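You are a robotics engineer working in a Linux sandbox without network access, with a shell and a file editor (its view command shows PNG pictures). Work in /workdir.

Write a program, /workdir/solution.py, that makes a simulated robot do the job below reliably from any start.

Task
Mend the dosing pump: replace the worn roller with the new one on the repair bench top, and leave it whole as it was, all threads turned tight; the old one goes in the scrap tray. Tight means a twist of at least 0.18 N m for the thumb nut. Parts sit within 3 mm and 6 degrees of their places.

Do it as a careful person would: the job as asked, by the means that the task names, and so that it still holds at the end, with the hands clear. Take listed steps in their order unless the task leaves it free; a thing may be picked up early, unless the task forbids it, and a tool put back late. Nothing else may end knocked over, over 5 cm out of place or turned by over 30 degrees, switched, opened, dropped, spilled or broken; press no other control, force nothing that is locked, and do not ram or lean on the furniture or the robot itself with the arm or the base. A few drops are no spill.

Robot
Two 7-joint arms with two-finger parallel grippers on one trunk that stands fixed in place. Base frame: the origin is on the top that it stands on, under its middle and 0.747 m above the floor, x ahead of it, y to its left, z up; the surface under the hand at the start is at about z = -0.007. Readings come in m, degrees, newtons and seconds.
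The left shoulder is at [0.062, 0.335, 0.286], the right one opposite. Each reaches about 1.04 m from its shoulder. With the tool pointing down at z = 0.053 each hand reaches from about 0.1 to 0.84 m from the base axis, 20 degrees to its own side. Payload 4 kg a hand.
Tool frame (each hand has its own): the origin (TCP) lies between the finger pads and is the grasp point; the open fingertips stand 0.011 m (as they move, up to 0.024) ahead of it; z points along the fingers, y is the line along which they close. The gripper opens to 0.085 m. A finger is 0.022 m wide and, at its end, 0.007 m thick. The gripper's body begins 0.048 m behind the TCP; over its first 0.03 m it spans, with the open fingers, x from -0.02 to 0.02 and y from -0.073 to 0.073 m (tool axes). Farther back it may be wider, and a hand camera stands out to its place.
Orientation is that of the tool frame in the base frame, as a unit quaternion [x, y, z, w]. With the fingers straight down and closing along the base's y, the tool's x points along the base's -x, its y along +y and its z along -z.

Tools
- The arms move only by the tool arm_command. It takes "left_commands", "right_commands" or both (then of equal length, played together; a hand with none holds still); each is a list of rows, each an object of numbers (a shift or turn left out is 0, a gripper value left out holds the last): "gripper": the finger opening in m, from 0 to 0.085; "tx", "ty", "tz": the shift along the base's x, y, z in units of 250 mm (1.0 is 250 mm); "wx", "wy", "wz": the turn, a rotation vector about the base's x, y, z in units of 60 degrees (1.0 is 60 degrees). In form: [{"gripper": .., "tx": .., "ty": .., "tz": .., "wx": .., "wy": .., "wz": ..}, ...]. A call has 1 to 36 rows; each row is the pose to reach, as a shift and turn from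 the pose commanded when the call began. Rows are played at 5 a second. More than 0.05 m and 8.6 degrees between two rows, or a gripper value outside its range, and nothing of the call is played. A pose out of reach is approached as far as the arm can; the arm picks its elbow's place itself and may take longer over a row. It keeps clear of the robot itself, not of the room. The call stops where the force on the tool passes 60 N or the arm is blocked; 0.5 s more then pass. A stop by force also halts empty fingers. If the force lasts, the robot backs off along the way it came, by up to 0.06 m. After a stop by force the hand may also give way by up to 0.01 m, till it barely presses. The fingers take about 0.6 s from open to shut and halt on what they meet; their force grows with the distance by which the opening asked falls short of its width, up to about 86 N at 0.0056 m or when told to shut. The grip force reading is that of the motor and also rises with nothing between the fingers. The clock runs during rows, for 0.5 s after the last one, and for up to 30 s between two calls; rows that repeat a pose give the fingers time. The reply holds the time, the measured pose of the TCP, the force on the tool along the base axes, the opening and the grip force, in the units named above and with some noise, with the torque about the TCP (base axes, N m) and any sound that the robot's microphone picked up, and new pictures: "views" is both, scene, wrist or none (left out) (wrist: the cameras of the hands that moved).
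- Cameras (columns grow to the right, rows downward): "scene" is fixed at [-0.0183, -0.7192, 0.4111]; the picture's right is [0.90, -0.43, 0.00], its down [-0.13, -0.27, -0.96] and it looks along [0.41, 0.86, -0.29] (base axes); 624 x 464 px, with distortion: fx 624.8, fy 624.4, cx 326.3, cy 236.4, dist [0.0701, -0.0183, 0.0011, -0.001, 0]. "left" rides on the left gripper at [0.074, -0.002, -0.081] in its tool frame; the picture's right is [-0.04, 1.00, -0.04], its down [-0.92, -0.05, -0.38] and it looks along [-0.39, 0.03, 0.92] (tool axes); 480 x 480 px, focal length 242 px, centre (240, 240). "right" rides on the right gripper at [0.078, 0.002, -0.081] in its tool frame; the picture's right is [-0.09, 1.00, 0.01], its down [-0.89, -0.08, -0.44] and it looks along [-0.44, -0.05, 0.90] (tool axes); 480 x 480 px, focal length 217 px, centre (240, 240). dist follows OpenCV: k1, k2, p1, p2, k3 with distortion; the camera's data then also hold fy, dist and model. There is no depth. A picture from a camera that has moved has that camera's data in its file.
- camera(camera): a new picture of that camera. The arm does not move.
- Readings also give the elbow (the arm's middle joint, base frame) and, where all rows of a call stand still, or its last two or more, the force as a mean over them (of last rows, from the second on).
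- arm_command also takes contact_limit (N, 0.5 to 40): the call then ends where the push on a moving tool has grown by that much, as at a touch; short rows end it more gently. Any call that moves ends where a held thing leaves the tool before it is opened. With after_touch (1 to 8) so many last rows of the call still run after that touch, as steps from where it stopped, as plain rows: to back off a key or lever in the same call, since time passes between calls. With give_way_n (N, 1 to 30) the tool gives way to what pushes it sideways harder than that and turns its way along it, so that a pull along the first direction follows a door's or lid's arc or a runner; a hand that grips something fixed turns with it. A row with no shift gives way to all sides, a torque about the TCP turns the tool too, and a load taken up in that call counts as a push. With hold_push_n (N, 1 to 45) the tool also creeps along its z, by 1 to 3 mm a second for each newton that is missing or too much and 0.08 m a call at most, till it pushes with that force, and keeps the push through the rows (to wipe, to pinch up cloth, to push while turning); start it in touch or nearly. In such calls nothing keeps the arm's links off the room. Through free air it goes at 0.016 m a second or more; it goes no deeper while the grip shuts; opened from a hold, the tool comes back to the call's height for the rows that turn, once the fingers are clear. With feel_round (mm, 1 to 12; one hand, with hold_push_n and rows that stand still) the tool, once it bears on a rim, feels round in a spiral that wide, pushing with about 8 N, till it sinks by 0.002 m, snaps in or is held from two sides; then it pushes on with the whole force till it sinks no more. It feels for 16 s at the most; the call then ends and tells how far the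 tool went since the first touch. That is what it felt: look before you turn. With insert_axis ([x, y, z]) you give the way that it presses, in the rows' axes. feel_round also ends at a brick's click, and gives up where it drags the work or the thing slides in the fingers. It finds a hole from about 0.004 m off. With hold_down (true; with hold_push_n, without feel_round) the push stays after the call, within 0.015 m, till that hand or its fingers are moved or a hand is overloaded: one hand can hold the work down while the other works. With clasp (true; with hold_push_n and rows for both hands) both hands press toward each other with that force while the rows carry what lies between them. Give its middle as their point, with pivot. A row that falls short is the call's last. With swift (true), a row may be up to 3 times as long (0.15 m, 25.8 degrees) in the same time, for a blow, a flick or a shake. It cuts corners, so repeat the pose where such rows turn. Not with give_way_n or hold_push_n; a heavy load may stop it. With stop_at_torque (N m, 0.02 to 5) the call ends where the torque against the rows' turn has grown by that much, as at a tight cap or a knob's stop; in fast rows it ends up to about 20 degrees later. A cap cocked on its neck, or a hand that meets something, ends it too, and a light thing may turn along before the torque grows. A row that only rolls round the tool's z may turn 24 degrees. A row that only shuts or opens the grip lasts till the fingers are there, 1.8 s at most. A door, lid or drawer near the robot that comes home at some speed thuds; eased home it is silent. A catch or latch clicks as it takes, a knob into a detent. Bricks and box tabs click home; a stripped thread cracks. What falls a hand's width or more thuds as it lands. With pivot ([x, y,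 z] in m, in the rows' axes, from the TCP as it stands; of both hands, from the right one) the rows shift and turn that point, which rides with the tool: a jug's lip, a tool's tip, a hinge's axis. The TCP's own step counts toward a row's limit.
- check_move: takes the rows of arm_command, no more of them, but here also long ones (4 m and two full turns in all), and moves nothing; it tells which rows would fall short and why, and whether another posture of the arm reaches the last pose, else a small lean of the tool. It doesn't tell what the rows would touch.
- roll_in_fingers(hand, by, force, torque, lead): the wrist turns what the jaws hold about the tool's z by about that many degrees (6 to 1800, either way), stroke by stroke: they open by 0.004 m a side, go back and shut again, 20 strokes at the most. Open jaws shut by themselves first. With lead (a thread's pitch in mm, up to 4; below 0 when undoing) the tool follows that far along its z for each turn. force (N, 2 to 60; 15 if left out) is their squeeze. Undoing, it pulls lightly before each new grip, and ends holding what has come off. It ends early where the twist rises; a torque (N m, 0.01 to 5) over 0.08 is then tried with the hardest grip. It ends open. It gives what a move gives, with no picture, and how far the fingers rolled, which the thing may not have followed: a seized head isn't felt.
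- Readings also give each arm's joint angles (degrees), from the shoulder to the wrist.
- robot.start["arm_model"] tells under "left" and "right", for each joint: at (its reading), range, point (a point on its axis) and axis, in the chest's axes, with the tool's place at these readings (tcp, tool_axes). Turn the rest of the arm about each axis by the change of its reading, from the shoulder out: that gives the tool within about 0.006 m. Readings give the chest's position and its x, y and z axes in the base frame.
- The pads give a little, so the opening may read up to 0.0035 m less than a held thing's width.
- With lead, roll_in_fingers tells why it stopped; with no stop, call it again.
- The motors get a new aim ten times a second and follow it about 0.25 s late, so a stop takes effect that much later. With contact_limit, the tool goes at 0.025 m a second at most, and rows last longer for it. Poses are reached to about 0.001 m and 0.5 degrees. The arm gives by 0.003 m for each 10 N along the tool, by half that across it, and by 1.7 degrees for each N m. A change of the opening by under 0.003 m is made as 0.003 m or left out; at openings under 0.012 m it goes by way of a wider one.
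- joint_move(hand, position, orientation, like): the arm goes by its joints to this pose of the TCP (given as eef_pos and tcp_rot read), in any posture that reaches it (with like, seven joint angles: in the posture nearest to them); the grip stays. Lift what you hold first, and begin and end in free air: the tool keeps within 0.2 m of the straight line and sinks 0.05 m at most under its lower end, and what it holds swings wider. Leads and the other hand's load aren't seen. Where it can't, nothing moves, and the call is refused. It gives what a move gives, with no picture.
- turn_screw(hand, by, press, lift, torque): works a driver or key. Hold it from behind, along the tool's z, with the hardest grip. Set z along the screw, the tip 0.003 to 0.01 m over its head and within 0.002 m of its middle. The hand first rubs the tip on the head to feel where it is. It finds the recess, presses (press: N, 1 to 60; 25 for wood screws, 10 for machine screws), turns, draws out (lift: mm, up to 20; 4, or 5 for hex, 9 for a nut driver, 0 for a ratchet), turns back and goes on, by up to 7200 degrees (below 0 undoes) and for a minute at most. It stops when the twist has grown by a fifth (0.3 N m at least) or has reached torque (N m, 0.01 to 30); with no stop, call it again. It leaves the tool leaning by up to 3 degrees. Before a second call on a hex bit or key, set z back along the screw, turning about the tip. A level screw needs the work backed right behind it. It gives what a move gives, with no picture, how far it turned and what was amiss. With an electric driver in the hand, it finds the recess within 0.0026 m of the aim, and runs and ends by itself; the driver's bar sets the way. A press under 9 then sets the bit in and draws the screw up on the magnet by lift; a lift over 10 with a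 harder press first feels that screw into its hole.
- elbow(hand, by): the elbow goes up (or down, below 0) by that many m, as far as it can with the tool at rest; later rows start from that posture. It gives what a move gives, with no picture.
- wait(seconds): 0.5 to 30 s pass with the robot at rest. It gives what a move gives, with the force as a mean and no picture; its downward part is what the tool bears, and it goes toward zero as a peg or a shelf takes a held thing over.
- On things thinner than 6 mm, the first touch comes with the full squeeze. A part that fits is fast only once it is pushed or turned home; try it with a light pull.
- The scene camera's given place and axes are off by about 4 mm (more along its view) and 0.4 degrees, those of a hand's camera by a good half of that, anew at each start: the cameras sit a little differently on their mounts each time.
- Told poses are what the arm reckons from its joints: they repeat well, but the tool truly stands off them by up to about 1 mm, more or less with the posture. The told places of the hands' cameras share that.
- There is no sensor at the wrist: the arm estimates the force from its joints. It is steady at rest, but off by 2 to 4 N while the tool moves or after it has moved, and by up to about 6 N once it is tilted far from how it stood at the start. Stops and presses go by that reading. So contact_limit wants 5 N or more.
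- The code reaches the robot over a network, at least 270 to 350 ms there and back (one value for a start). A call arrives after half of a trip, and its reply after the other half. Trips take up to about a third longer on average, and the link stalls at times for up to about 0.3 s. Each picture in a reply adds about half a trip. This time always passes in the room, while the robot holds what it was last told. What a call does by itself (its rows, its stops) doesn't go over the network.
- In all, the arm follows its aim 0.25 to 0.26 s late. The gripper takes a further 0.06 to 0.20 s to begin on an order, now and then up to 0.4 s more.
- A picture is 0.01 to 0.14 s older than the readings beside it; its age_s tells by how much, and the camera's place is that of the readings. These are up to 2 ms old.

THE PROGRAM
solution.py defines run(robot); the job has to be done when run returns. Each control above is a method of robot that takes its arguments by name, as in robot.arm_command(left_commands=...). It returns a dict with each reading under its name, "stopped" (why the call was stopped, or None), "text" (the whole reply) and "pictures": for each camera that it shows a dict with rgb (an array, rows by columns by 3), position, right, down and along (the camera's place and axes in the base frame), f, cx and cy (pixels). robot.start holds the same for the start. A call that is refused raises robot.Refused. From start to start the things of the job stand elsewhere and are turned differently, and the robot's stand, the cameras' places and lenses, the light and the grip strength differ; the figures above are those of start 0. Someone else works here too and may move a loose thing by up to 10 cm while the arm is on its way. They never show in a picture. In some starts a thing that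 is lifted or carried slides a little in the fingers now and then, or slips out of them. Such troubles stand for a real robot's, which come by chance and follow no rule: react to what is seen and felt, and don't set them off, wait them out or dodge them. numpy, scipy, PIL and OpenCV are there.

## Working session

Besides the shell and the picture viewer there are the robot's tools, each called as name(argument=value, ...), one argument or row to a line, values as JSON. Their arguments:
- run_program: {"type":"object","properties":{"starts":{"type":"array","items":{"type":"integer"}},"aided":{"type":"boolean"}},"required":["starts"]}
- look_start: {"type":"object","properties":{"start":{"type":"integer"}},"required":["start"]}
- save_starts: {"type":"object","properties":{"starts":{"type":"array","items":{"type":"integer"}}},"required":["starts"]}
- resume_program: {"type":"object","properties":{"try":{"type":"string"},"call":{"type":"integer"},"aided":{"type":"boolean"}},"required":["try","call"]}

Start 0 reads:
time_s: 0.0
left_eef_pos: [0.5428, 0.022, 0.2919]
left_tcp_rot: [0.0, 1.0, -0.001, 0.0]
left_force: [0.0, 0.0, 0.0]
left_torque: [0.02, -0.02, 0.0]
left_gripper_width: 0.0852
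left_gripper_force: 0.0
left_joint angles: [26.1, 38.8, -14.3, 54.6, 8.9, 87.4, 142.3]
left_elbow: [0.2981, 0.2201, 0.6149]
right_eef_pos: [0.3565, -0.2907, 0.3387]
right_tcp_rot: [0.0, 1.0, 0.0, 0.0]
right_force: [0.2, 0.0, 0.1]
right_torque: [0.0, 0.04, -0.01]
right_gripper_width: 0.0852
right_gripper_force: 0.1
right_joint angles: [111.8, -31.7, 67.8, 103.5, 29.1, 89.6, 132.3]
right_elbow: [0.1491, -0.527, 0.647]
chest position: [-0.0, 0.0, 0.2859]
chest axes: [[1.0, 0.0, 0.0], [0.0, 1.0, 0.0], [0.0, 0.0, 1.0]]
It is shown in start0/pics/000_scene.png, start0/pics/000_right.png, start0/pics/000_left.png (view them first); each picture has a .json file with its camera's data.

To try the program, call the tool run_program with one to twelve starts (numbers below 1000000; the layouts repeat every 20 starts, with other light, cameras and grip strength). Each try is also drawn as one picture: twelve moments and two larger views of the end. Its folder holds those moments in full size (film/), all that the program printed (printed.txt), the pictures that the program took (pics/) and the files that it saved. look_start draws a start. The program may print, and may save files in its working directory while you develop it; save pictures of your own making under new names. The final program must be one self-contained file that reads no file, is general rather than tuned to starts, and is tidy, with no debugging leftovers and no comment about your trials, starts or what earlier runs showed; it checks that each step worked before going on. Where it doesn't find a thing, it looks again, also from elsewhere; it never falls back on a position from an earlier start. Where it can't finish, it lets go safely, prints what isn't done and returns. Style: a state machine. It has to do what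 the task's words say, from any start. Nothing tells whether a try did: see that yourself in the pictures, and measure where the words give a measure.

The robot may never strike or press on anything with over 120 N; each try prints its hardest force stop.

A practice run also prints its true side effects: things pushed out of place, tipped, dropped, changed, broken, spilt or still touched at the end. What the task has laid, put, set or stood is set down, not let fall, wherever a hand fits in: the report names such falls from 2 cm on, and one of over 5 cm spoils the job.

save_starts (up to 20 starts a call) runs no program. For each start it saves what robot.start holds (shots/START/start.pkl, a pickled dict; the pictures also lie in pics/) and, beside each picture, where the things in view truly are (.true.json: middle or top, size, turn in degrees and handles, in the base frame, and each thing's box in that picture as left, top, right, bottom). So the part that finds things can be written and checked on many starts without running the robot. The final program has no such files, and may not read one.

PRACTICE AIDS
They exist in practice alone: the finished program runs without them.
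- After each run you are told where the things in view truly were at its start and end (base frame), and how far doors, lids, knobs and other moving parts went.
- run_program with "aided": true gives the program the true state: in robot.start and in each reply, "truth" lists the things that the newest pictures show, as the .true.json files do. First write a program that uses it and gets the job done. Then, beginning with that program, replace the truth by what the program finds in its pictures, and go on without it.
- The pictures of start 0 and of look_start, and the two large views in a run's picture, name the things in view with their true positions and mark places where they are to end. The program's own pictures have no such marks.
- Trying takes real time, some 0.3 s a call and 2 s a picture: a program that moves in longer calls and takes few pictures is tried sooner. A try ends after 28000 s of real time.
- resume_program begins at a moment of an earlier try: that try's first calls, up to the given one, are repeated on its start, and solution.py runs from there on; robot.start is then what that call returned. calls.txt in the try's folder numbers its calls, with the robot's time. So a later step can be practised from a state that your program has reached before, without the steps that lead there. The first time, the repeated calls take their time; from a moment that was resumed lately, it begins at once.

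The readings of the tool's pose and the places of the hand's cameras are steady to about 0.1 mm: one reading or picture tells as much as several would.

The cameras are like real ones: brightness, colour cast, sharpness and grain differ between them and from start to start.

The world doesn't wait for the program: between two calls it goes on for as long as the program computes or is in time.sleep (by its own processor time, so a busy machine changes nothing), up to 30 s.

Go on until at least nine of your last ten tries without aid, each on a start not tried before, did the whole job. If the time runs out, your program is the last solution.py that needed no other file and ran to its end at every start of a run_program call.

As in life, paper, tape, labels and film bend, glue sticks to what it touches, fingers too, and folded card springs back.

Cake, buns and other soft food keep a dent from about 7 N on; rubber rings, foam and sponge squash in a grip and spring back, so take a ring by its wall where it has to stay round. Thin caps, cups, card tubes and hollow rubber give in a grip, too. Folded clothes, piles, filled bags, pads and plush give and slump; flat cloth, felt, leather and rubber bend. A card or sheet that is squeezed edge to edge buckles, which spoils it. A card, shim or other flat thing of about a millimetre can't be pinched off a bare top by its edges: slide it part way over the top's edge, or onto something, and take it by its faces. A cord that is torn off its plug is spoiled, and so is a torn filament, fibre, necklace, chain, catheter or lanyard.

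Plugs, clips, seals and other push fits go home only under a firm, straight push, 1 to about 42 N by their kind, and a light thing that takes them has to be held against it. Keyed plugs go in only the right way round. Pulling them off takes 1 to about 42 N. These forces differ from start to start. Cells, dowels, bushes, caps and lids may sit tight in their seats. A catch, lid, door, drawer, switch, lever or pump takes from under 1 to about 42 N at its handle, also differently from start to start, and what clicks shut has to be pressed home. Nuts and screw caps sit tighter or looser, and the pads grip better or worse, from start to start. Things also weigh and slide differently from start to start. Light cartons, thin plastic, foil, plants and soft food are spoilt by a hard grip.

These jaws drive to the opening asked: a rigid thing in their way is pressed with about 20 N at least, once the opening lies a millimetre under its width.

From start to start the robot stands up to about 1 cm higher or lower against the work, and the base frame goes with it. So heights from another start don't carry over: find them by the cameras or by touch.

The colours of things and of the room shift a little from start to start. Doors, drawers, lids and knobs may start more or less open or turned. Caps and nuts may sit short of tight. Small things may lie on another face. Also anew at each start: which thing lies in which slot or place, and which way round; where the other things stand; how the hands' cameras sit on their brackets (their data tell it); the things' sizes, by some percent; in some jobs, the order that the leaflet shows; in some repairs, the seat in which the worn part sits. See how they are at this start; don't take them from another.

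```bash
cd /workdir; ls -laR . | head -50; cat start0/pics/*.json; nproc; free -g
```

```text
.:
total 16
drwxr-xr-x  4 agent agent 4096 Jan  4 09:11 .
drwxr-xr-x 22 root  root  4096 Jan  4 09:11 ..
drwxr-xr-x  2 agent agent 4096 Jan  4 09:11 pics
drwxr-xr-x  3 agent agent 4096 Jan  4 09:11 start0

./pics:
total 8
drwxr-xr-x 2 agent agent 4096 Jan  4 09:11 .
drwxr-xr-x 4 agent agent 4096 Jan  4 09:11 ..

./start0:
total 12
drwxr-xr-x 3 agent agent 4096 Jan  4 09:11 .
drwxr-xr-x 4 agent agent 4096 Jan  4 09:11 ..
drwxr-xr-x 2 agent agent 4096 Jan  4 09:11 pics

./start0/pics:
total 1168
drwxr-xr-x 2 agent agent   4096 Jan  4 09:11 .
drwxr-xr-x 3 agent agent   4096 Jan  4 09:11 ..
-rw-r--r-- 1 agent agent    195 Jan  1  1970 000_left.json
-rw-r--r-- 1 agent agent 380103 Jan  1  1970 000_left.png
-rw-r--r-- 1 agent agent    200 Jan  1  1970 000_right.json
-rw-r--r-- 1 agent agent 313102 Jan  1  1970 000_right.png
-rw-r--r-- 1 agent agent    278 Jan  1  1970 000_scene.json
-rw-r--r-- 1 agent agent 476128 Jan  1  1970 000_scene.png
{"position": [0.47, 0.0204, 0.3729], "right": [0.0399, 0.9983, 0.0437], "down": [0.9215, -0.0537, 0.3847], "along": [0.3864, 0.0249, -0.922], "f": 241.5, "cx": 240.0, "cy": 240.0, "age_s": 0.106}{"position": [0.2782, -0.2895, 0.4195], "right": [0.0953, 0.9954, -0.005], "down": [0.8928, -0.0833, 0.4427], "along": [0.4402, -0.0466, -0.8967], "f": 216.6, "cx": 240.0, "cy": 240.0, "age_s": 0.106}{"position": [-0.0183, -0.7192, 0.4111], "right": [0.9025, -0.4307, 0.0], "down": [-0.1269, -0.2659, -0.9556], "along": [0.4116, 0.8624, -0.2946], "f": 624.8, "cx": 326.3, "cy": 236.4, "fy": 624.4, "dist": [0.0701, -0.0183, 0.0011, -0.001, 0], "model": "radial", "age_s": 0.101}2
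               total        used        free      shared  buff/cache   available
Mem:               3           0           3           0           0           3
Swap:              0           0           0
```

View /workdir/start0/pics/000_scene.png

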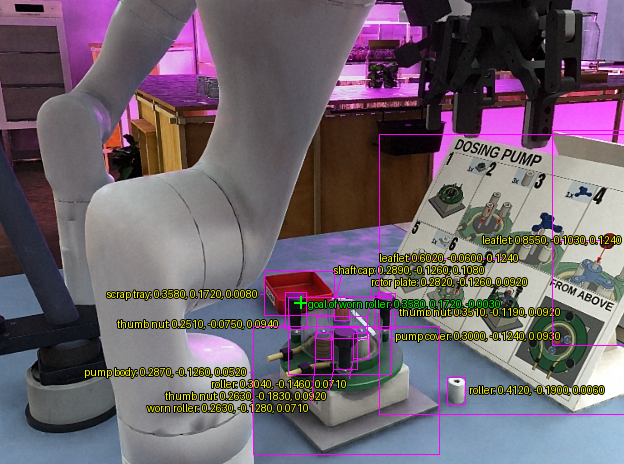

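View /workdir/start0/pics/000_left.png

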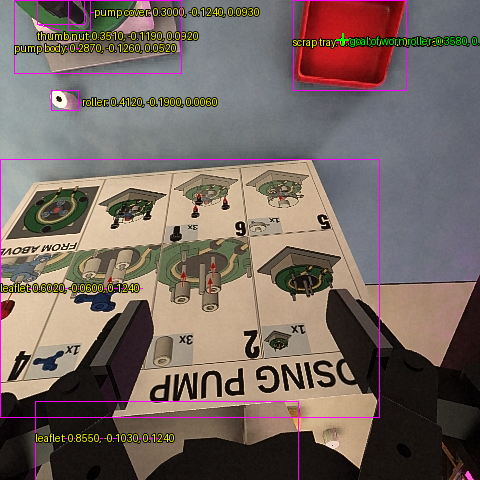

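View /workdir/start0/pics/000_right.png

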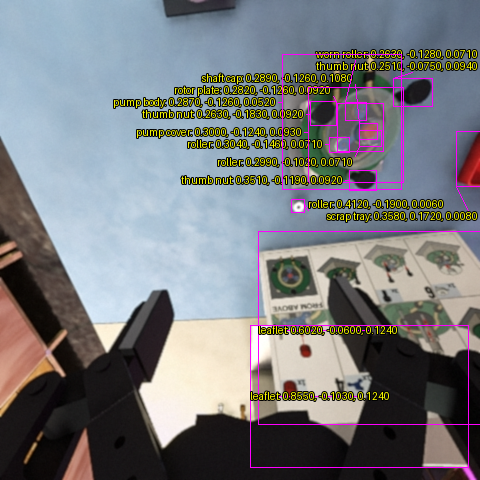

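save_starts(
  starts=[0,1,2,3,4,5,6,7,8,9,10,11,12,13,14,15,16,17,18,19],
)

```text
shots/0: start.pkl, pics/000_scene.true.json, pics/000_right.true.json, pics/000_left.true.json
shots/1: start.pkl, pics/000_scene.true.json, pics/000_right.true.json, pics/000_left.true.json
shots/2: start.pkl, pics/000_scene.true.json, pics/000_right.true.json, pics/000_left.true.json
shots/3: start.pkl, pics/000_scene.true.json, pics/000_right.true.json, pics/000_left.true.json
shots/4: start.pkl, pics/000_scene.true.json, pics/000_right.true.json, pics/000_left.true.json
shots/5: start.pkl, pics/000_scene.true.json, pics/000_right.true.json, pics/000_left.true.json
shots/6: start.pkl, pics/000_scene.true.json, pics/000_right.true.json, pics/000_left.true.json
shots/7: start.pkl, pics/000_scene.true.json, pics/000_right.true.json, pics/000_left.true.json
shots/8: start.pkl, pics/000_scene.true.json, pics/000_right.true.json, pics/000_left.true.json
shots/9: start.pkl, pics/000_scene.true.json, pics/000_right.true.json, pics/000_left.true.json
shots/10: start.pkl, pics/000_scene.true.json, pics/000_right.true.json, pics/000_left.true.json
shots/11: start.pkl, pics/000_scene.true.json, pics/000_right.true.json, pics/000_left.true.json
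shots/12: start.pkl, pics/000_scene.true.json, pics/000_right.true.json, pics/000_left.true.json
shots/13: start.pkl, pics/000_scene.true.json, pics/000_right.true.json, pics/000_left.true.json
shots/14: start.pkl, pics/000_scene.true.json, pics/000_right.true.json, pics/000_left.true.json
shots/15: start.pkl, pics/000_scene.true.json, pics/000_right.true.json, pics/000_left.true.json
shots/16: start.pkl, pics/000_scene.true.json, pics/000_right.true.json, pics/000_left.true.json
shots/17: start.pkl, pics/000_scene.true.json, pics/000_right.true.json, pics/000_left.true.json
shots/18: start.pkl, pics/000_scene.true.json, pics/000_right.true.json, pics/000_left.true.json
shots/19: start.pkl, pics/000_scene.true.json, pics/000_right.true.json, pics/000_left.true.json
```

```bash
cd /workdir; ls shots/0 shots/0/pics; cat shots/0/pics/000_right.true.json; echo; python3 -c "
import pickle
d=pickle.load(open('shots/0/start.pkl','rb'))
for k,v in d.items():
    if k=='pictures':
        for c,p in v.items(): print(c,{a:(b if a!='rgb' else b.shape) for a,b in p.items()})
    else: print(k,v)
"; python3 -c "import sys,cv2,scipy,numpy;print(sys.version,cv2.__version__,scipy.__version__,numpy.__version__)"; pip list 2>/dev/null
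```

```text
shots/0:
pics
start.pkl

shots/0/pics:
000_left.json
000_left.png
000_left.true.json
000_right.json
000_right.png
000_right.true.json
000_scene.json
000_scene.png
000_scene.true.json
{"time_s": 0.0, "things": [{"name": "roller", "centre": [0.412, -0.19, 0.006], "size": [0.02, 0.02, 0.026], "yaw": -104.0, "tilt": 0, "foot_top_z": [-0.007, 0.019], "box": [291, 199, 304, 212]}, {"name": "roller", "centre": [0.304, -0.146, 0.071], "size": [0.02, 0.02, 0.026], "yaw": -84.0, "tilt": 0, "foot_top_z": [0.058, 0.084], "box": [329, 137, 349, 152]}, {"name": "roller", "centre": [0.299, -0.102, 0.071], "size": [0.02, 0.02, 0.026], "yaw": -84.0, "tilt": 0, "foot_top_z": [0.058, 0.084], "box": [359, 130, 381, 146]}, {"name": "rotor plate", "centre": [0.282, -0.126, 0.092], "size": [0.059, 0.053, 0.016], "yaw": -84.0, "tilt": 0, "foot_top_z": [0.084, 0.1], "box": [337, 103, 383, 151]}, {"name": "pump cover", "centre": [0.3, -0.124, 0.093], "size": [0.128, 0.121, 0.053], "yaw": -84.0, "tilt": 0, "foot_top_z": [0.067, 0.12], "box": [308, 87, 403, 182]}, {"name": "shaft cap", "centre": [0.289, -0.126, 0.108], "size": [0.017, 0.017, 0.014], "yaw": -84.0, "tilt": 0, "foot_top_z": [0.101, 0.115], "box": [359, 123, 377, 139]}, {"name": "thumb nut", "centre": [0.351, -0.119, 0.092], "size": [0.025, 0.025, 0.041], "yaw": -84.0, "tilt": 0, "foot_top_z": [0.072, 0.113], "box": [349, 170, 376, 190]}, {"name": "thumb nut", "centre": [0.251, -0.075, 0.094], "size": [0.025, 0.025, 0.041], "yaw": -58.0, "tilt": 0, "foot_top_z": [0.074, 0.115], "box": [393, 78, 432, 106]}, {"name": "thumb nut", "centre": [0.263, -0.183, 0.092], "size": [0.025, 0.025, 0.041], "yaw": -84.0, "tilt": 0, "foot_top_z": [0.072, 0.113], "box": [310, 101, 336, 125]}, {"name": "worn roller", "centre": [0.263, -0.128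, 0.071], "size": [0.02, 0.02, 0.026], "yaw": -84.0, "tilt": 0, "foot_top_z": [0.058, 0.084], "box": [345, 102, 366, 120]}, {"name": "head scrap", "top": [0.358, 0.172, -0.003], "size": [0.108, 0.088], "yaw": -97.0}, {"name": "leaflet", "centre": [0.602, -0.06, 0.124], "size": [0.415, 0.19, 0.262], "yaw": -88.0, "tilt": 0, "foot_top_z": [-0.007, 0.255], "box": [258, 231, 480, 424]}, {"name": "pump body", "centre": [0.287, -0.126, 0.052], "size": [0.167, 0.17, 0.116], "yaw": -84.0, "tilt": 0, "foot_top_z": [-0.007, 0.11], "box": [282, 54, 401, 189]}, {"name": "scrap tray", "centre": [0.358, 0.172, 0.008], "size": [0.114, 0.093, 0.028], "yaw": -97.0, "tilt": 0, "foot_top_z": [-0.007, 0.022], "box": [456, 131, 480, 186]}, {"name": "leaflet", "centre": [0.855, -0.103, 0.124], "size": [0.415, 0.19, 0.262], "yaw": 85.0, "tilt": 0, "foot_top_z": [-0.007, 0.255], "box": [250, 325, 468, 467]}]}
stopped None
text time_s: 0.0
left_eef_pos: [0.5428, 0.022, 0.2919]
left_tcp_rot: [0.0, 1.0, -0.001, 0.0]
left_force: [0.0, 0.0, 0.0]
left_torque: [0.02, -0.02, 0.0]
left_gripper_width: 0.0852
left_gripper_force: 0.0
left_joint angles: [26.1, 38.8, -14.3, 54.6, 8.9, 87.4, 142.3]
left_elbow: [0.2981, 0.2201, 0.6149]
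right_eef_pos: [0.3565, -0.2907, 0.3387]
right_tcp_rot: [0.0, 1.0, 0.0, 0.0]
right_force: [0.2, 0.0, 0.1]
right_torque: [0.0, 0.04, -0.01]
right_gripper_width: 0.0852
right_gripper_force: 0.1
right_joint angles: [111.8, -31.7, 67.8, 103.5, 29.1, 89.6, 132.3]
right_elbow: [0.1491, -0.527, 0.647]
chest position: [-0.0, 0.0, 0.2859]
chest axes: [[1.0, 0.0, 0.0], [0.0, 1.0, 0.0], [0.0, 0.0, 1.0]]
time_s 0.0
left_eef_pos [0.5428, 0.022, 0.2919]
left_tcp_rot [0.0, 1.0, -0.001, 0.0]
left_force [0.0, 0.0, 0.0]
left_torque [0.02, -0.02, 0.0]
left_gripper_width 0.0852
left_gripper_force 0.0
left_joint angles [26.1, 38.8, -14.3, 54.6, 8.9, 87.4, 142.3]
left_elbow [0.2981, 0.2201, 0.6149]
right_eef_pos [0.3565, -0.2907, 0.3387]
right_tcp_rot [0.0, 1.0, 0.0, 0.0]
right_force [0.2, 0.0, 0.1]
right_torque [0.0, 0.04, -0.01]
right_gripper_width 0.0852
right_gripper_force 0.1
right_joint angles [111.8, -31.7, 67.8, 103.5, 29.1, 89.6, 132.3]
right_elbow [0.1491, -0.527, 0.647]
chest position [-0.0, 0.0, 0.2859]
chest axes [[1.0, 0.0, 0.0], [0.0, 1.0, 0.0], [0.0, 0.0, 1.0]]
scene {'position': array([-0.0183, -0.7192,  0.4111]), 'right': array([ 0.9025, -0.4307,  0.    ]), 'down': array([-0.1269, -0.2659, -0.9556]), 'along': array([ 0.4116,  0.8624, -0.2946]), 'f': 624.8, 'cx': 326.3, 'cy': 236.4, 'fy': 624.4, 'dist': array([ 0.0701, -0.0183,  0.0011, -0.001 ,  0.    ]), 'model': 'radial', 'age_s': 0.101, 'rgb': (464, 624, 3)}
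right {'position': array([ 0.2782, -0.2895,  0.4195]), 'right': array([ 0.0953,  0.9954, -0.005 ]), 'down': array([ 0.8928, -0.0833,  0.4427]), 'along': array([ 0.4402, -0.0466, -0.8967]), 'f': 216.6, 'cx': 240.0, 'cy': 240.0, 'age_s': 0.106, 'rgb': (480, 480, 3)}
left {'position': array([0.47  , 0.0204, 0.3729]), 'right': array([0.0399, 0.9983, 0.0437]), 'down': array([ 0.9215, -0.0537,  0.3847]), 'along': array([ 0.3864,  0.0249, -0.922 ]), 'f': 241.5, 'cx': 240.0, 'cy': 240.0, 'age_s': 0.106, 'rgb': (480, 480, 3)}
arm_model {'left': {'at': [26.06, 38.84, -14.32, 54.63, 8.87, 87.44, 142.33], 'range': [[-175.0, 175.0], [-126.0, 126.0], [-175.0, 175.0], [2.0, 145.0], [-175.0, 175.0], [-117.0, 117.0], [-175.0, 175.0]], 'point': [[0.06, 0.33, -0.1283], [0.0624, 0.3348, 0.0], [0.1837, 0.2826, 0.1639], [0.2984, 0.2196, 0.3288], [0.4593, 0.0873, 0.3204], [0.5429, 0.0224, 0.3157], [0.5427, 0.0221, 0.1483]], 'axis': [[0.0, 0.0, -1.0], [0.4393, 0.8983, 0.0], [0.5634, -0.2755, 0.7789], [0.5987, 0.7858, -0.1551], [0.7904, -0.611, -0.0446], [0.6115, 0.7912, -0.0011], [-0.0006, -0.001, -1.0]], 'slides': [False, False, False, False, False, False, False], 'tcp': [0.5427, 0.022, 0.0062], 'tool_axes': [[-1.0, 0.0006, 0.0006], [0.0006, 1.0, -0.001], [-0.0006, -0.001, -1.0]]}, 'right': {'at': [111.82, -31.69, 67.79, 103.54, 29.08, 89.63, 132.35], 'range': [[-175.0, 175.0], [-126.0, 126.0], [-175.0, 175.0], [2.0, 145.0], [-175.0, 175.0], [-117.0, 117.0], [-175.0, 175.0]], 'point': [[0.06, -0.33, -0.1283], [0.065, -0.328, 0.0], [0.112, -0.4282, 0.1791], [0.1489, -0.527, 0.3612], [0.2853, -0.3692, 0.363], [0.3565, -0.2908, 0.3624], [0.3564, -0.2906, 0.1949]], 'axis': [[0.0, 0.0, 1.0], [-0.9284, -0.3717, 0.0], [-0.1952, 0.4876, -0.8509], [-0.6438, 0.5908, 0.4863], [-0.6736, -0.739, 0.0061], [-0.739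, 0.6737, 0.0003], [-0.0001, -0.0005, 1.0]], 'slides': [False, False, False, False, False, False, False], 'tcp': [0.3564, -0.2906, 0.0529], 'tool_axes': [[-1.0, 0.0, -0.0001], [0.0, 1.0, 0.0005], [0.0001, 0.0005, -1.0]]}}
3.13.15 (main, Aug  5 2026, 12:25:43) [GCC 15.3.0] 4.12.0 1.16.1 2.3.5
```

```bash
cd /workdir; cat > truth.py <<'E'
import json,glob,pickle
def truth(s):
    out=[];seen=set()
    for f in sorted(glob.glob(f'shots/{s}/pics/*.true.json')):
        for t in json.load(open(f))['things']:
            k=(t['name'],tuple(t.get('centre',t.get('top'))))
            if k not in seen: seen.add(k); out.append(t)
    return out
if __name__=='__main__':
  for s in range(20):
    d=pickle.load(open(f'shots/{s}/start.pkl','rb'))
    print('---',s,d['left_eef_pos'],d['right_eef_pos'],d['scene']['position'],d['left']['f'],d['right']['f'])
    for t in sorted(truth(s),key=lambda t:t['name']):
        if t['name'] in('pump cover','head scrap','rotor plate'):continue
        if s>3 and t['name'] in ('thumb nut','shaft cap'): continue
        if s>3 and t['name']=='roller' and t['centre'][2]>0.04: continue
        print('  ',t['name'],t.get('centre',t.get('top')),t['size'],t['yaw'],t.get('tilt'))
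E
python3 truth.py
python3 -c "
from PIL import Image
for cam in ['scene','left','right']:
    ims=[Image.open(f'shots/{s}/pics/000_{cam}.png') for s in range(20)]
    w,h=ims[0].size; w=int(w*0.65);h=int(h*0.65)
    M=Image.new('RGB',(w*5,h*4))
    for i,m in enumerate(ims): M.paste(m.resize((w,h),Image.LANCZOS),(i%5*w,i//5*h))
    M.save(f'pics/all_{cam}.png')
"
```

```text
Traceback (most recent call last):
  File "/workdir/truth.py", line 12, in <module>
    print('---',s,d['left_eef_pos'],d['right_eef_pos'],d['scene']['position'],d['left']['f'],d['right']['f'])
                                                       ~^^^^^^^^^
KeyError: 'scene'
```

View /workdir/pics/all_scene.png

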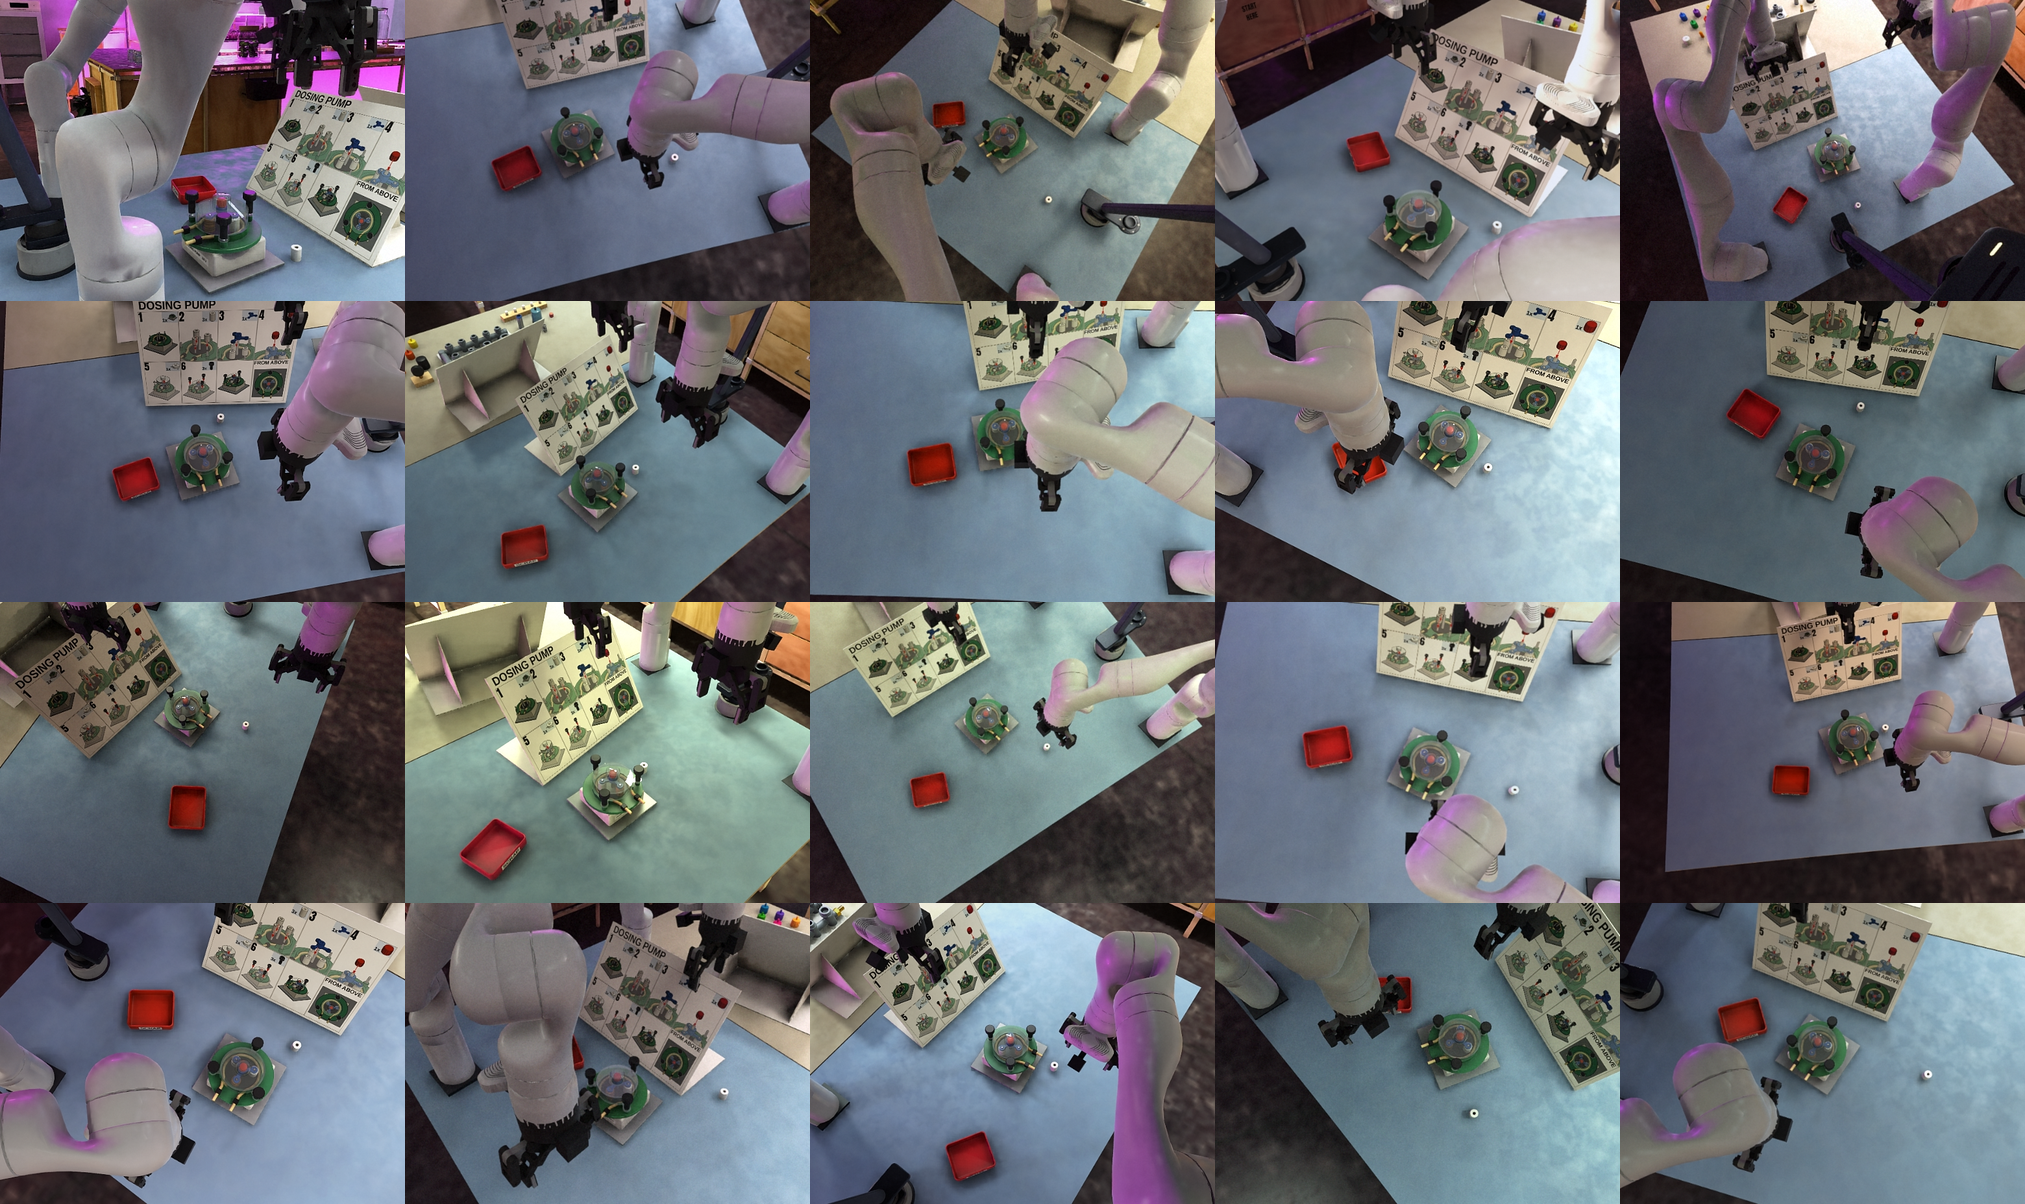

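```bash
cd /workdir; sed -i "s/d\['scene'\]/d['pictures']['scene']/; s/d\['left'\]/d['pictures']['left']/; s/d\['right'\]/d['pictures']['right']/" truth.py; python3 truth.py
```

```text
--- 0 [0.5428, 0.022, 0.2919] [0.3565, -0.2907, 0.3387] [-0.0183 -0.7192  0.4111] 241.5 216.6
   leaflet [0.602, -0.06, 0.124] [0.415, 0.19, 0.262] -88.0 0
   leaflet [0.855, -0.103, 0.124] [0.415, 0.19, 0.262] 85.0 0
   pump body [0.287, -0.126, 0.052] [0.167, 0.17, 0.116] -84.0 0
   roller [0.412, -0.19, 0.006] [0.02, 0.02, 0.026] -104.0 0
   roller [0.304, -0.146, 0.071] [0.02, 0.02, 0.026] -84.0 0
   roller [0.299, -0.102, 0.071] [0.02, 0.02, 0.026] -84.0 0
   scrap tray [0.358, 0.172, 0.008] [0.114, 0.093, 0.028] -97.0 0
   shaft cap [0.289, -0.126, 0.108] [0.017, 0.017, 0.014] -84.0 0
   thumb nut [0.351, -0.119, 0.092] [0.025, 0.025, 0.041] -84.0 0
   thumb nut [0.251, -0.075, 0.094] [0.025, 0.025, 0.041] -58.0 0
   thumb nut [0.263, -0.183, 0.092] [0.025, 0.025, 0.041] -84.0 0
   worn roller [0.263, -0.128, 0.071] [0.02, 0.02, 0.026] -84.0 0
--- 1 [0.4339, 0.1544, 0.2624] [0.4172, -0.1934, 0.3401] [0.5594 0.321  0.9775] 207.9 223.5
   leaflet [0.455, -0.305, 0.117] [0.393, 0.18, 0.248] 178.0 0
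   pump body [0.55, -0.006, 0.05] [0.164, 0.167, 0.114] -169.0 0
   roller [0.299, 0.117, 0.005] [0.019, 0.019, 0.025] -136.0 0
   roller [0.531, -0.024, 0.069] [0.019, 0.019, 0.025] -169.0 0
   roller [0.574, -0.016, 0.069] [0.019, 0.019, 0.025] -169.0 0
   scrap tray [0.734, 0.018, 0.007] [0.115, 0.093, 0.03] -171.0 0
   shaft cap [0.55, -0.007, 0.105] [0.016, 0.016, 0.014] -169.0 0
   thumb nut [0.562, -0.068, 0.09] [0.024, 0.024, 0.041] -169.0 0
   thumb nut [0.597, 0.033, 0.09] [0.024, 0.024, 0.041] -169.0 0
   thumb nut [0.492, 0.013, 0.09] [0.024, 0.024, 0.041] -169.0 0
   worn roller [0.546, 0.017, 0.069] [0.019, 0.019, 0.025] -169.0 0
--- 2 [0.4204, 0.1892, 0.3352] [0.4285, -0.1665, 0.3313] [0.1739 0.2318 0.968 ] 196.1 217.4
   leaflet [0.406, -0.31, 0.129] [0.429, 0.197, 0.271] 176.0 0
   pump body [0.41, -0.033, 0.056] [0.18, 0.183, 0.125] 160.0 0
   roller [0.16, 0.061, 0.008] [0.021, 0.021, 0.027] -162.0 0
   roller [0.382, -0.039, 0.078] [0.021, 0.021, 0.027] 160.0 0
   roller [0.427, -0.055, 0.078] [0.021, 0.021, 0.027] 160.0 0
   scrap tray [0.656, -0.007, 0.008] [0.119, 0.095, 0.028] -139.0 0
   shaft cap [0.409, -0.034, 0.117] [0.018, 0.018, 0.015] 160.0 0
   thumb nut [0.386, -0.098, 0.1] [0.026, 0.026, 0.044] 160.0 0
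   thumb nut [0.476, -0.022, 0.1] [0.026, 0.026, 0.044] 160.0 0
   thumb nut [0.366, 0.018, 0.102] [0.026, 0.026, 0.044] -27.0 0
   worn roller [0.418, -0.008, 0.078] [0.021, 0.021, 0.027] 160.0 0
--- 3 [0.4483, 0.102, 0.2992] [0.4555, -0.298, 0.3027] [-0.0429 -0.4939  0.7921] 204.8 221.0
   leaflet [0.599, -0.005, 0.13] [0.441, 0.202, 0.279] -81.0 0
   pump body [0.3, -0.1, 0.049] [0.17, 0.173, 0.118] -78.0 0
   roller [0.446, -0.209, 0.003] [0.02, 0.02, 0.026] -161.0 0
   roller [0.319, -0.119, 0.069] [0.02, 0.02, 0.026] -78.0 0
   roller [0.309, -0.075, 0.069] [0.02, 0.02, 0.026] -78.0 0
   scrap tray [0.363, 0.187, 0.005] [0.115, 0.095, 0.029] -110.0 0
   shaft cap [0.301, -0.1, 0.107] [0.017, 0.017, 0.014] -78.0 0
   thumb nut [0.364, -0.086, 0.091] [0.025, 0.025, 0.042] -78.0 0
   thumb nut [0.258, -0.052, 0.092] [0.025, 0.025, 0.042] -62.0 0
   thumb nut [0.282, -0.161, 0.091] [0.025, 0.025, 0.042] -78.0 0
   worn roller [0.276, -0.105, 0.069] [0.02, 0.02, 0.026] -78.0 0
--- 4 [0.5427, 0.0285, 0.3421] [0.4579, -0.3958, 0.382] [-0.0498  0.1132  1.0367] 206.8 193.2
   leaflet [0.578, -0.005, 0.121] [0.405, 0.185, 0.256] -89.0 0
   pump body [0.309, -0.101, 0.056] [0.182, 0.186, 0.127] -94.0 0
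   roller [0.085, -0.101, 0.007] [0.021, 0.021, 0.028] 113.0 0
   worn roller [0.283, -0.099, 0.078] [0.021, 0.021, 0.028] -94.0 0
--- 5 [0.4161, 0.1948, 0.3894] [0.3556, -0.1231, 0.3868] [0.5831 0.3768 0.9626] 195.9 219.2
   leaflet [0.471, -0.252, 0.141] [0.452, 0.207, 0.285] 177.0 0
   pump body [0.537, 0.057, 0.061] [0.18, 0.183, 0.125] -167.0 0
   roller [0.467, -0.093, 0.012] [0.021, 0.021, 0.028] 169.0 0
   worn roller [0.531, 0.083, 0.082] [0.021, 0.021, 0.028] -167.0 0
--- 6 [0.4243, 0.1761, 0.3724] [0.3341, -0.1727, 0.3649] [0.8446 0.4571 0.9211] 221.5 216.8
   leaflet [0.406, -0.245, 0.123] [0.401, 0.184, 0.254] -170.0 0
   pump body [0.534, 0.014, 0.059] [0.182, 0.185, 0.126] -172.0 0
   roller [0.387, 0.017, 0.01] [0.021, 0.021, 0.028] -33.0 0
   worn roller [0.531, 0.04, 0.081] [0.021, 0.021, 0.028] -172.0 0
--- 7 [0.4311, 0.1592, 0.3599] [0.4404, -0.1316, 0.3183] [0.4902 0.3047 0.9981] 203.3 223.7
   leaflet [0.395, -0.279, 0.122] [0.398, 0.183, 0.252] -170.0 0
   pump body [0.504, -0.008, 0.052] [0.162, 0.165, 0.112] -170.0 0
   roller [0.352, 0.06, 0.008] [0.019, 0.019, 0.025] -128.0 0
   scrap tray [0.695, 0.062, 0.01] [0.116, 0.097, 0.029] -169.0 0
   worn roller [0.5, 0.015, 0.071] [0.019, 0.019, 0.025] -170.0 0
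--- 8 [0.4456, 0.1128, 0.3094] [0.4153, -0.1978, 0.3298] [ 0.5721 -0.3391  0.9605] 241.8 195.5
   leaflet [0.456, 0.218, 0.135] [0.441, 0.202, 0.279] 9.0 0
   pump body [0.479, -0.014, 0.051] [0.16, 0.163, 0.111] -9.0 0
   roller [0.593, -0.021, 0.008] [0.019, 0.019, 0.024] 143.0 0
   scrap tray [0.31, -0.15, 0.01] [0.119, 0.1, 0.03] -37.0 0
   worn roller [0.475, -0.037, 0.07] [0.019, 0.019, 0.024] -9.0 0
--- 9 [0.4197, 0.1887, 0.3045] [0.4977, -0.2181, 0.2929] [0.5183 0.2184 0.9734] 231.3 233.6
   leaflet [0.532, -0.307, 0.132] [0.436, 0.2, 0.275] -177.0 0
   leaflet [0.568, -0.586, 0.132] [0.436, 0.2, 0.275] 2.0 0
   pump body [0.556, 0.028, 0.053] [0.169, 0.172, 0.117] 169.0 0
   roller [0.465, -0.151, 0.007] [0.02, 0.02, 0.026] 72.0 0
   scrap tray [0.749, -0.069, 0.009] [0.12, 0.098, 0.03] 160.0 0
   worn roller [0.56, 0.052, 0.073] [0.02, 0.02, 0.026] 169.0 0
--- 10 [0.4841, 0.2465, 0.3044] [0.4917, -0.2312, 0.2756] [0.9237 0.1751 0.9203] 211.7 221.0
   leaflet [0.497, -0.274, 0.126] [0.412, 0.189, 0.26] 156.0 0
   leaflet [0.408, -0.592, 0.126] [0.412, 0.189, 0.26] -19.0 0
   pump body [0.5, -0.031, 0.051] [0.158, 0.161, 0.11] 160.0 0
   roller [0.479, 0.155, 0.008] [0.019, 0.019, 0.024] -40.0 0
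   worn roller [0.508, -0.01, 0.069] [0.019, 0.019, 0.024] 160.0 0
--- 11 [0.3928, 0.2395, 0.3596] [0.4423, -0.1263, 0.3127] [0.8849 0.5964 0.8362] 233.2 192.1
   leaflet [0.464, -0.196, 0.134] [0.426, 0.195, 0.269] -165.0 0
   pump body [0.525, 0.098, 0.057] [0.166, 0.169, 0.115] -172.0 0
   roller [0.394, 0.055, 0.012] [0.02, 0.02, 0.025] -15.0 0
   worn roller [0.522, 0.121, 0.076] [0.02, 0.02, 0.025] -172.0 0
--- 12 [0.4309, 0.1582, 0.2598] [0.4906, -0.2327, 0.3109] [0.7429 0.3348 1.351 ] 221.8 214.1
   leaflet [0.556, -0.335, 0.123] [0.407, 0.187, 0.257] 177.0 0
   pump body [0.519, -0.035, 0.051] [0.161, 0.163, 0.111] -173.0 0
   roller [0.411, 0.154, 0.007] [0.019, 0.019, 0.025] 13.0 0
   worn roller [0.516, -0.012, 0.07] [0.019, 0.019, 0.025] -173.0 0
--- 13 [0.498, 0.2175, 0.2818] [0.4342, -0.1508, 0.3006] [0.5459 0.214  0.9818] 204.3 197.0
   leaflet [0.439, -0.294, 0.121] [0.407, 0.187, 0.257] 170.0 0
   pump body [0.503, 0.028, 0.051] [0.168, 0.171, 0.117] 157.0 0
   roller [0.285, 0.078, 0.006] [0.02, 0.02, 0.026] 20.0 0
   worn roller [0.513, 0.051, 0.071] [0.02, 0.02, 0.026] 157.0 0
--- 14 [0.4216, 0.183, 0.3617] [0.4811, -0.2535, 0.3319] [0.6295 0.4108 1.3386] 232.5 232.1
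   leaflet [0.474, -0.3, 0.124] [0.398, 0.183, 0.251] -177.0 0
   pump body [0.495, -0.006, 0.061] [0.18, 0.184, 0.125] -168.0 0
   roller [0.371, -0.039, 0.012] [0.021, 0.021, 0.028] 173.0 0
   worn roller [0.489, 0.02, 0.082] [0.021, 0.021, 0.028] -168.0 0
--- 15 [0.3618, 0.1039, 0.3699] [0.4425, -0.3159, 0.3088] [ 0.5231 -0.3303  0.9698] 241.1 242.0
   leaflet [0.472, 0.219, 0.123] [0.4, 0.183, 0.252] -1.0 0
   pump body [0.496, -0.096, 0.056] [0.172, 0.175, 0.12] -3.0 0
   roller [0.583, 0.043, 0.01] [0.02, 0.02, 0.026] -61.0 0
   scrap tray [0.219, -0.042, 0.011] [0.115, 0.099, 0.028] 27.0 0
   worn roller [0.494, -0.121, 0.077] [0.02, 0.02, 0.026] -3.0 0
--- 16 [0.4359, 0.1462, 0.262] [0.5511, -0.3554, 0.2618] [ 0.7778 -0.4775  0.7521] 212.1 225.8
   leaflet [0.306, 0.13, 0.118] [0.402, 0.184, 0.254] -1.0 0
   leaflet [0.421, 0.533, 0.118] [0.402, 0.184, 0.254] -172.0 0
   pump body [0.416, -0.101, 0.047] [0.162, 0.165, 0.113] 6.0 0
   roller [0.577, 0.109, 0.003] [0.019, 0.019, 0.025] 142.0 0
   scrap tray [0.203, -0.098, 0.005] [0.115, 0.095, 0.028] -24.0 0
   worn roller [0.418, -0.124, 0.066] [0.019, 0.019, 0.025] 6.0 0
--- 17 [0.4237, 0.1791, 0.376] [0.4964, -0.2208, 0.311] [ 0.1267 -0.2712  1.0225] 234.6 239.0
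   leaflet [0.572, 0.305, 0.116] [0.395, 0.181, 0.249] -5.0 0
   pump body [0.505, -0.01, 0.054] [0.179, 0.182, 0.124] 6.0 0
   roller [0.554, -0.136, 0.005] [0.021, 0.021, 0.027] 47.0 0
   scrap tray [0.199, -0.098, 0.007] [0.113, 0.099, 0.03] -33.0 0
   worn roller [0.508, -0.036, 0.075] [0.021, 0.021, 0.027] 6.0 0
--- 18 [0.4395, 0.1355, 0.3301] [0.4284, -0.166, 0.3505] [ 0.6603 -0.2085  0.9901] 195.3 228.8
   leaflet [0.578, 0.304, 0.125] [0.416, 0.191, 0.263] -10.0 0
   pump body [0.499, 0.001, 0.054] [0.175, 0.179, 0.122] -15.0 0
   roller [0.66, -0.069, 0.007] [0.021, 0.021, 0.027] 27.0 0
   scrap tray [0.275, -0.055, 0.008] [0.115, 0.096, 0.029] 55.0 0
   worn roller [0.492, -0.024, 0.075] [0.021, 0.021, 0.027] -15.0 0
--- 19 [0.4298, 0.1626, 0.3483] [0.4752, -0.2635, 0.2956] [ 0.574  -0.2936  0.9661] 209.4 220.8
   leaflet [0.472, 0.223, 0.119] [0.404, 0.185, 0.255] -7.0 0
   pump body [0.506, -0.034, 0.048] [0.164, 0.167, 0.114] -18.0 0
   roller [0.791, -0.01, 0.004] [0.019, 0.019, 0.025] 72.0 0
   scrap tray [0.291, -0.003, 0.006] [0.112, 0.097, 0.029] 33.0 0
   worn roller [0.499, -0.056, 0.067] [0.019, 0.019, 0.025] -18.0 0
```

View /workdir/pics/all_right.png

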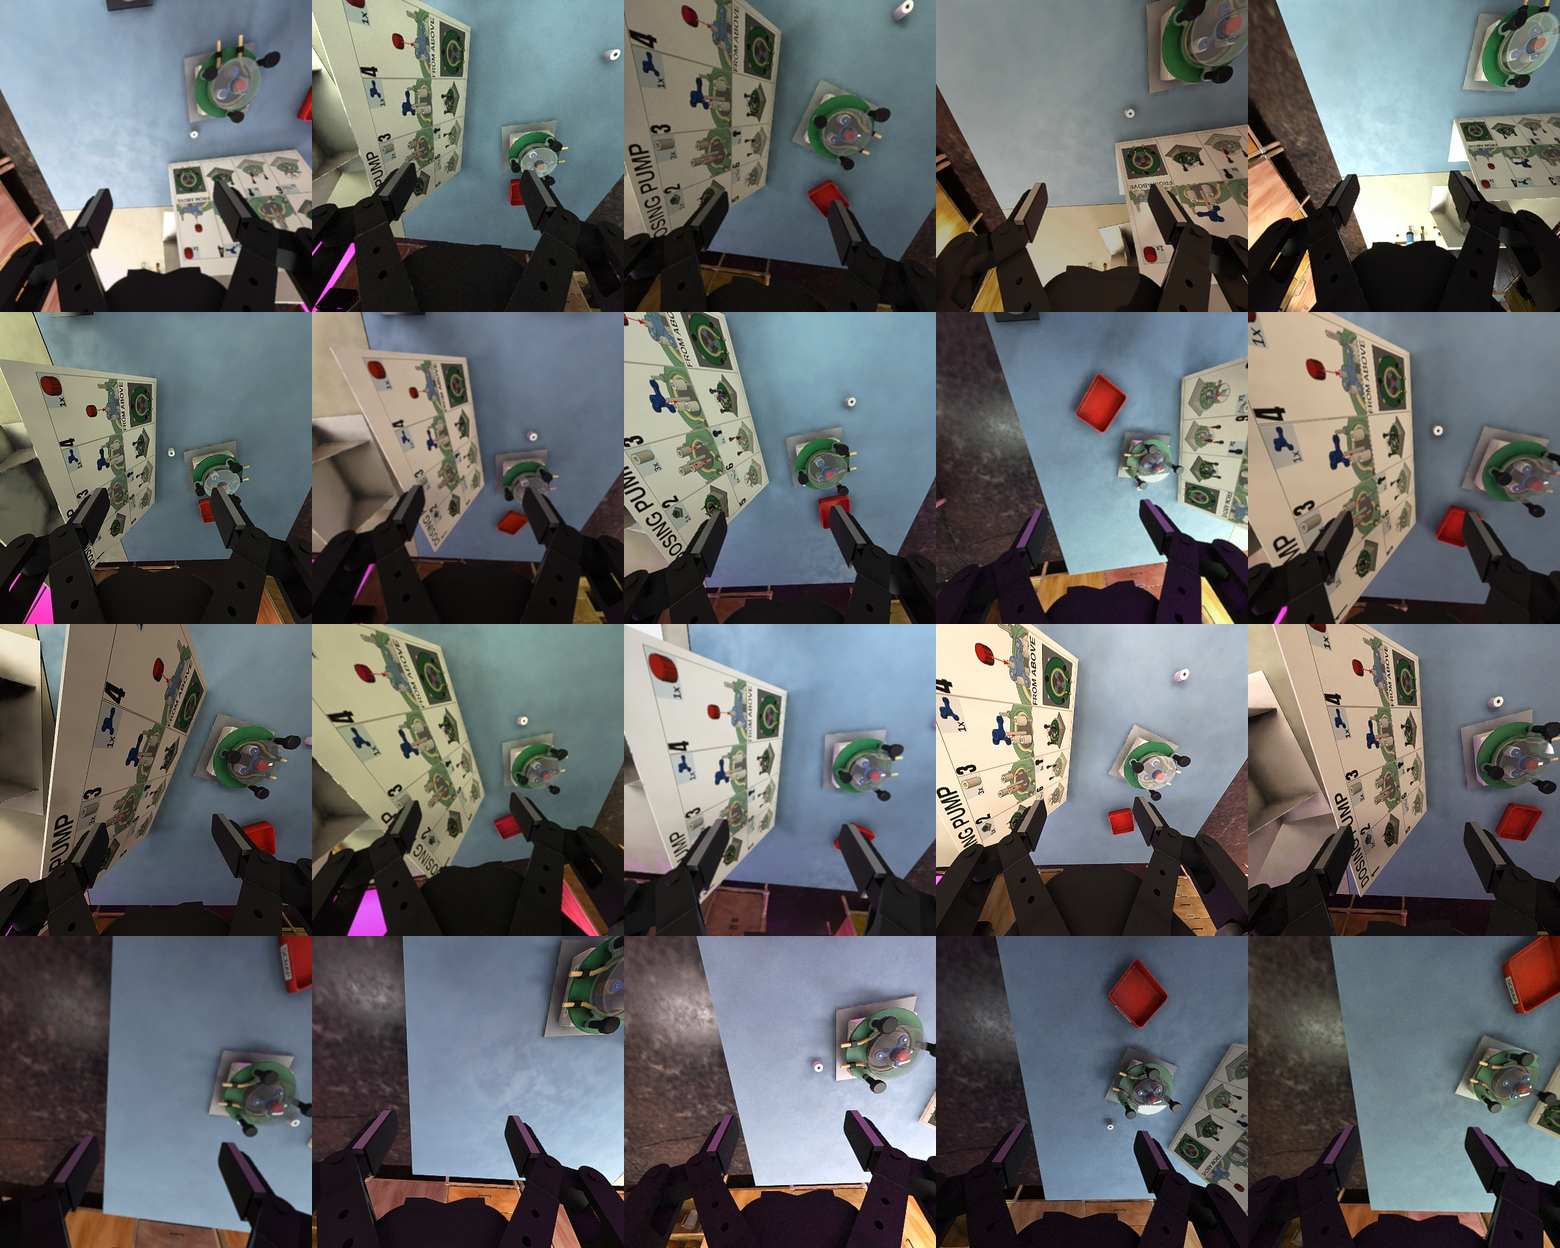

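```bash
cd /workdir; mkdir -p dev; cat > dev/base.py <<'E'
import numpy as np, cv2, pickle
from scipy.spatial.transform import Rotation as Rot
def down(yaw):
    return Rot.from_euler('z',yaw,degrees=True)*Rot.from_quat([0,1,0,0])
class Arm:
    def __init__(s,robot,hand):
        s.r=robot;s.h=hand;s.take(robot.start)
    def take(s,o):
        s.o=o;s.p=np.array(o[s.h+'_eef_pos']);s.R=Rot.from_quat(o[s.h+'_tcp_rot']);s.w=o[s.h+'_gripper_width'];s.f=np.array(o[s.h+'_force']);s.t=np.array(o[s.h+'_torque']);s.q=o[s.h+'_joint angles']
        return o
    def log(s,tag=''):
        o=s.o
        e=(s.R*down(0).inv()).as_euler('zyx',degrees=True)
        print(tag,'t=%.1f'%o['time_s'],s.p,e.round(1),'w',s.w,'gf',o[s.h+'_gripper_force'],'F',s.f,'T',s.t,o['stopped'],{k:v for k,v in o.items() if not k.startswith(('left','right','chest')) and k not in('text','pictures','truth','stopped','time_s','arm_model')})
    def rows(s,p=None,R=None,g=None,step=0.04,astep=8,hold=0):
        d=np.zeros(3) if p is None else np.array(p)-s.p
        w=np.zeros(3) if R is None else (R*s.R.inv()).as_rotvec(degrees=True)
        n=int(max(1,np.ceil(np.linalg.norm(d)/step),np.ceil(np.linalg.norm(w)/astep)))
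        rows=[]
        for i in list(range(1,n+1))+[n]*hold:
            r=dict(zip(('tx','ty','tz','wx','wy','wz'),map(float,np.r_[d/0.25,w/60]*i/n)))
            if g is not None:r['gripper']=g
            rows.append(r)
        return rows
    def move(s,p=None,R=None,g=None,step=0.04,astep=8,hold=0,tag='mv',**k):
        o=s.take(s.r.arm_command(**{s.h+'_commands':s.rows(p,R,g,step,astep,hold)},**k));s.log(tag);return o
    def pic(s):
        return s.r.camera(camera=s.h)['pictures'][s.h]
    def mount(s,pic):
        Rc=np.c_[pic['right'],pic['down'],pic['along']]
        s.cp=s.R.inv().apply(pic['position']-s.p);s.cR=s.R.inv().as_matrix()@Rc
    def look(s,target,R,dist,up=0.25):
        d=s.cR@np.array([0,-up,1]);d/=np.linalg.norm(d)
        s.move(np.array(target)-R.apply(s.cp+d*dist),R)
        return s.pic()
def find(o,name):
    tr=o['truth']
    if isinstance(tr,dict): tr=tr['things']
    return [t for t in tr if t['name']==name]
E
cat dev/base.py > solution.py; cat >> solution.py <<'E'
def run(robot):
    print(robot.start['truth'])
    a=Arm(robot,'right');a.mount(robot.start['pictures']['right'])
    l=Arm(robot,'left');l.move([0.45,0.4,0.35])
    c=np.array([0.289,-0.126,0.09])
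    a.look(c,down(0),0.25)
    print(a.o['text'])
    a.look(c,down(0),0.15)
    tilt=lambda yaw,t: Rot.from_euler('z',yaw,degrees=True)*Rot.from_euler('y',-t,degrees=True)*down(0)
    a.look(c,tilt(0,30),0.16)
    a.look(c,tilt(60,30),0.16)
    a.look(c,tilt(90,55),0.17)
    a.look(c,tilt(90,0),0.25)
    a.look([0.6,-0.14,0.15],tilt(0,35),0.24)
    a.look([0.6,0.04,0.15],tilt(0,35),0.24)
E
```

```text
(no output)
```

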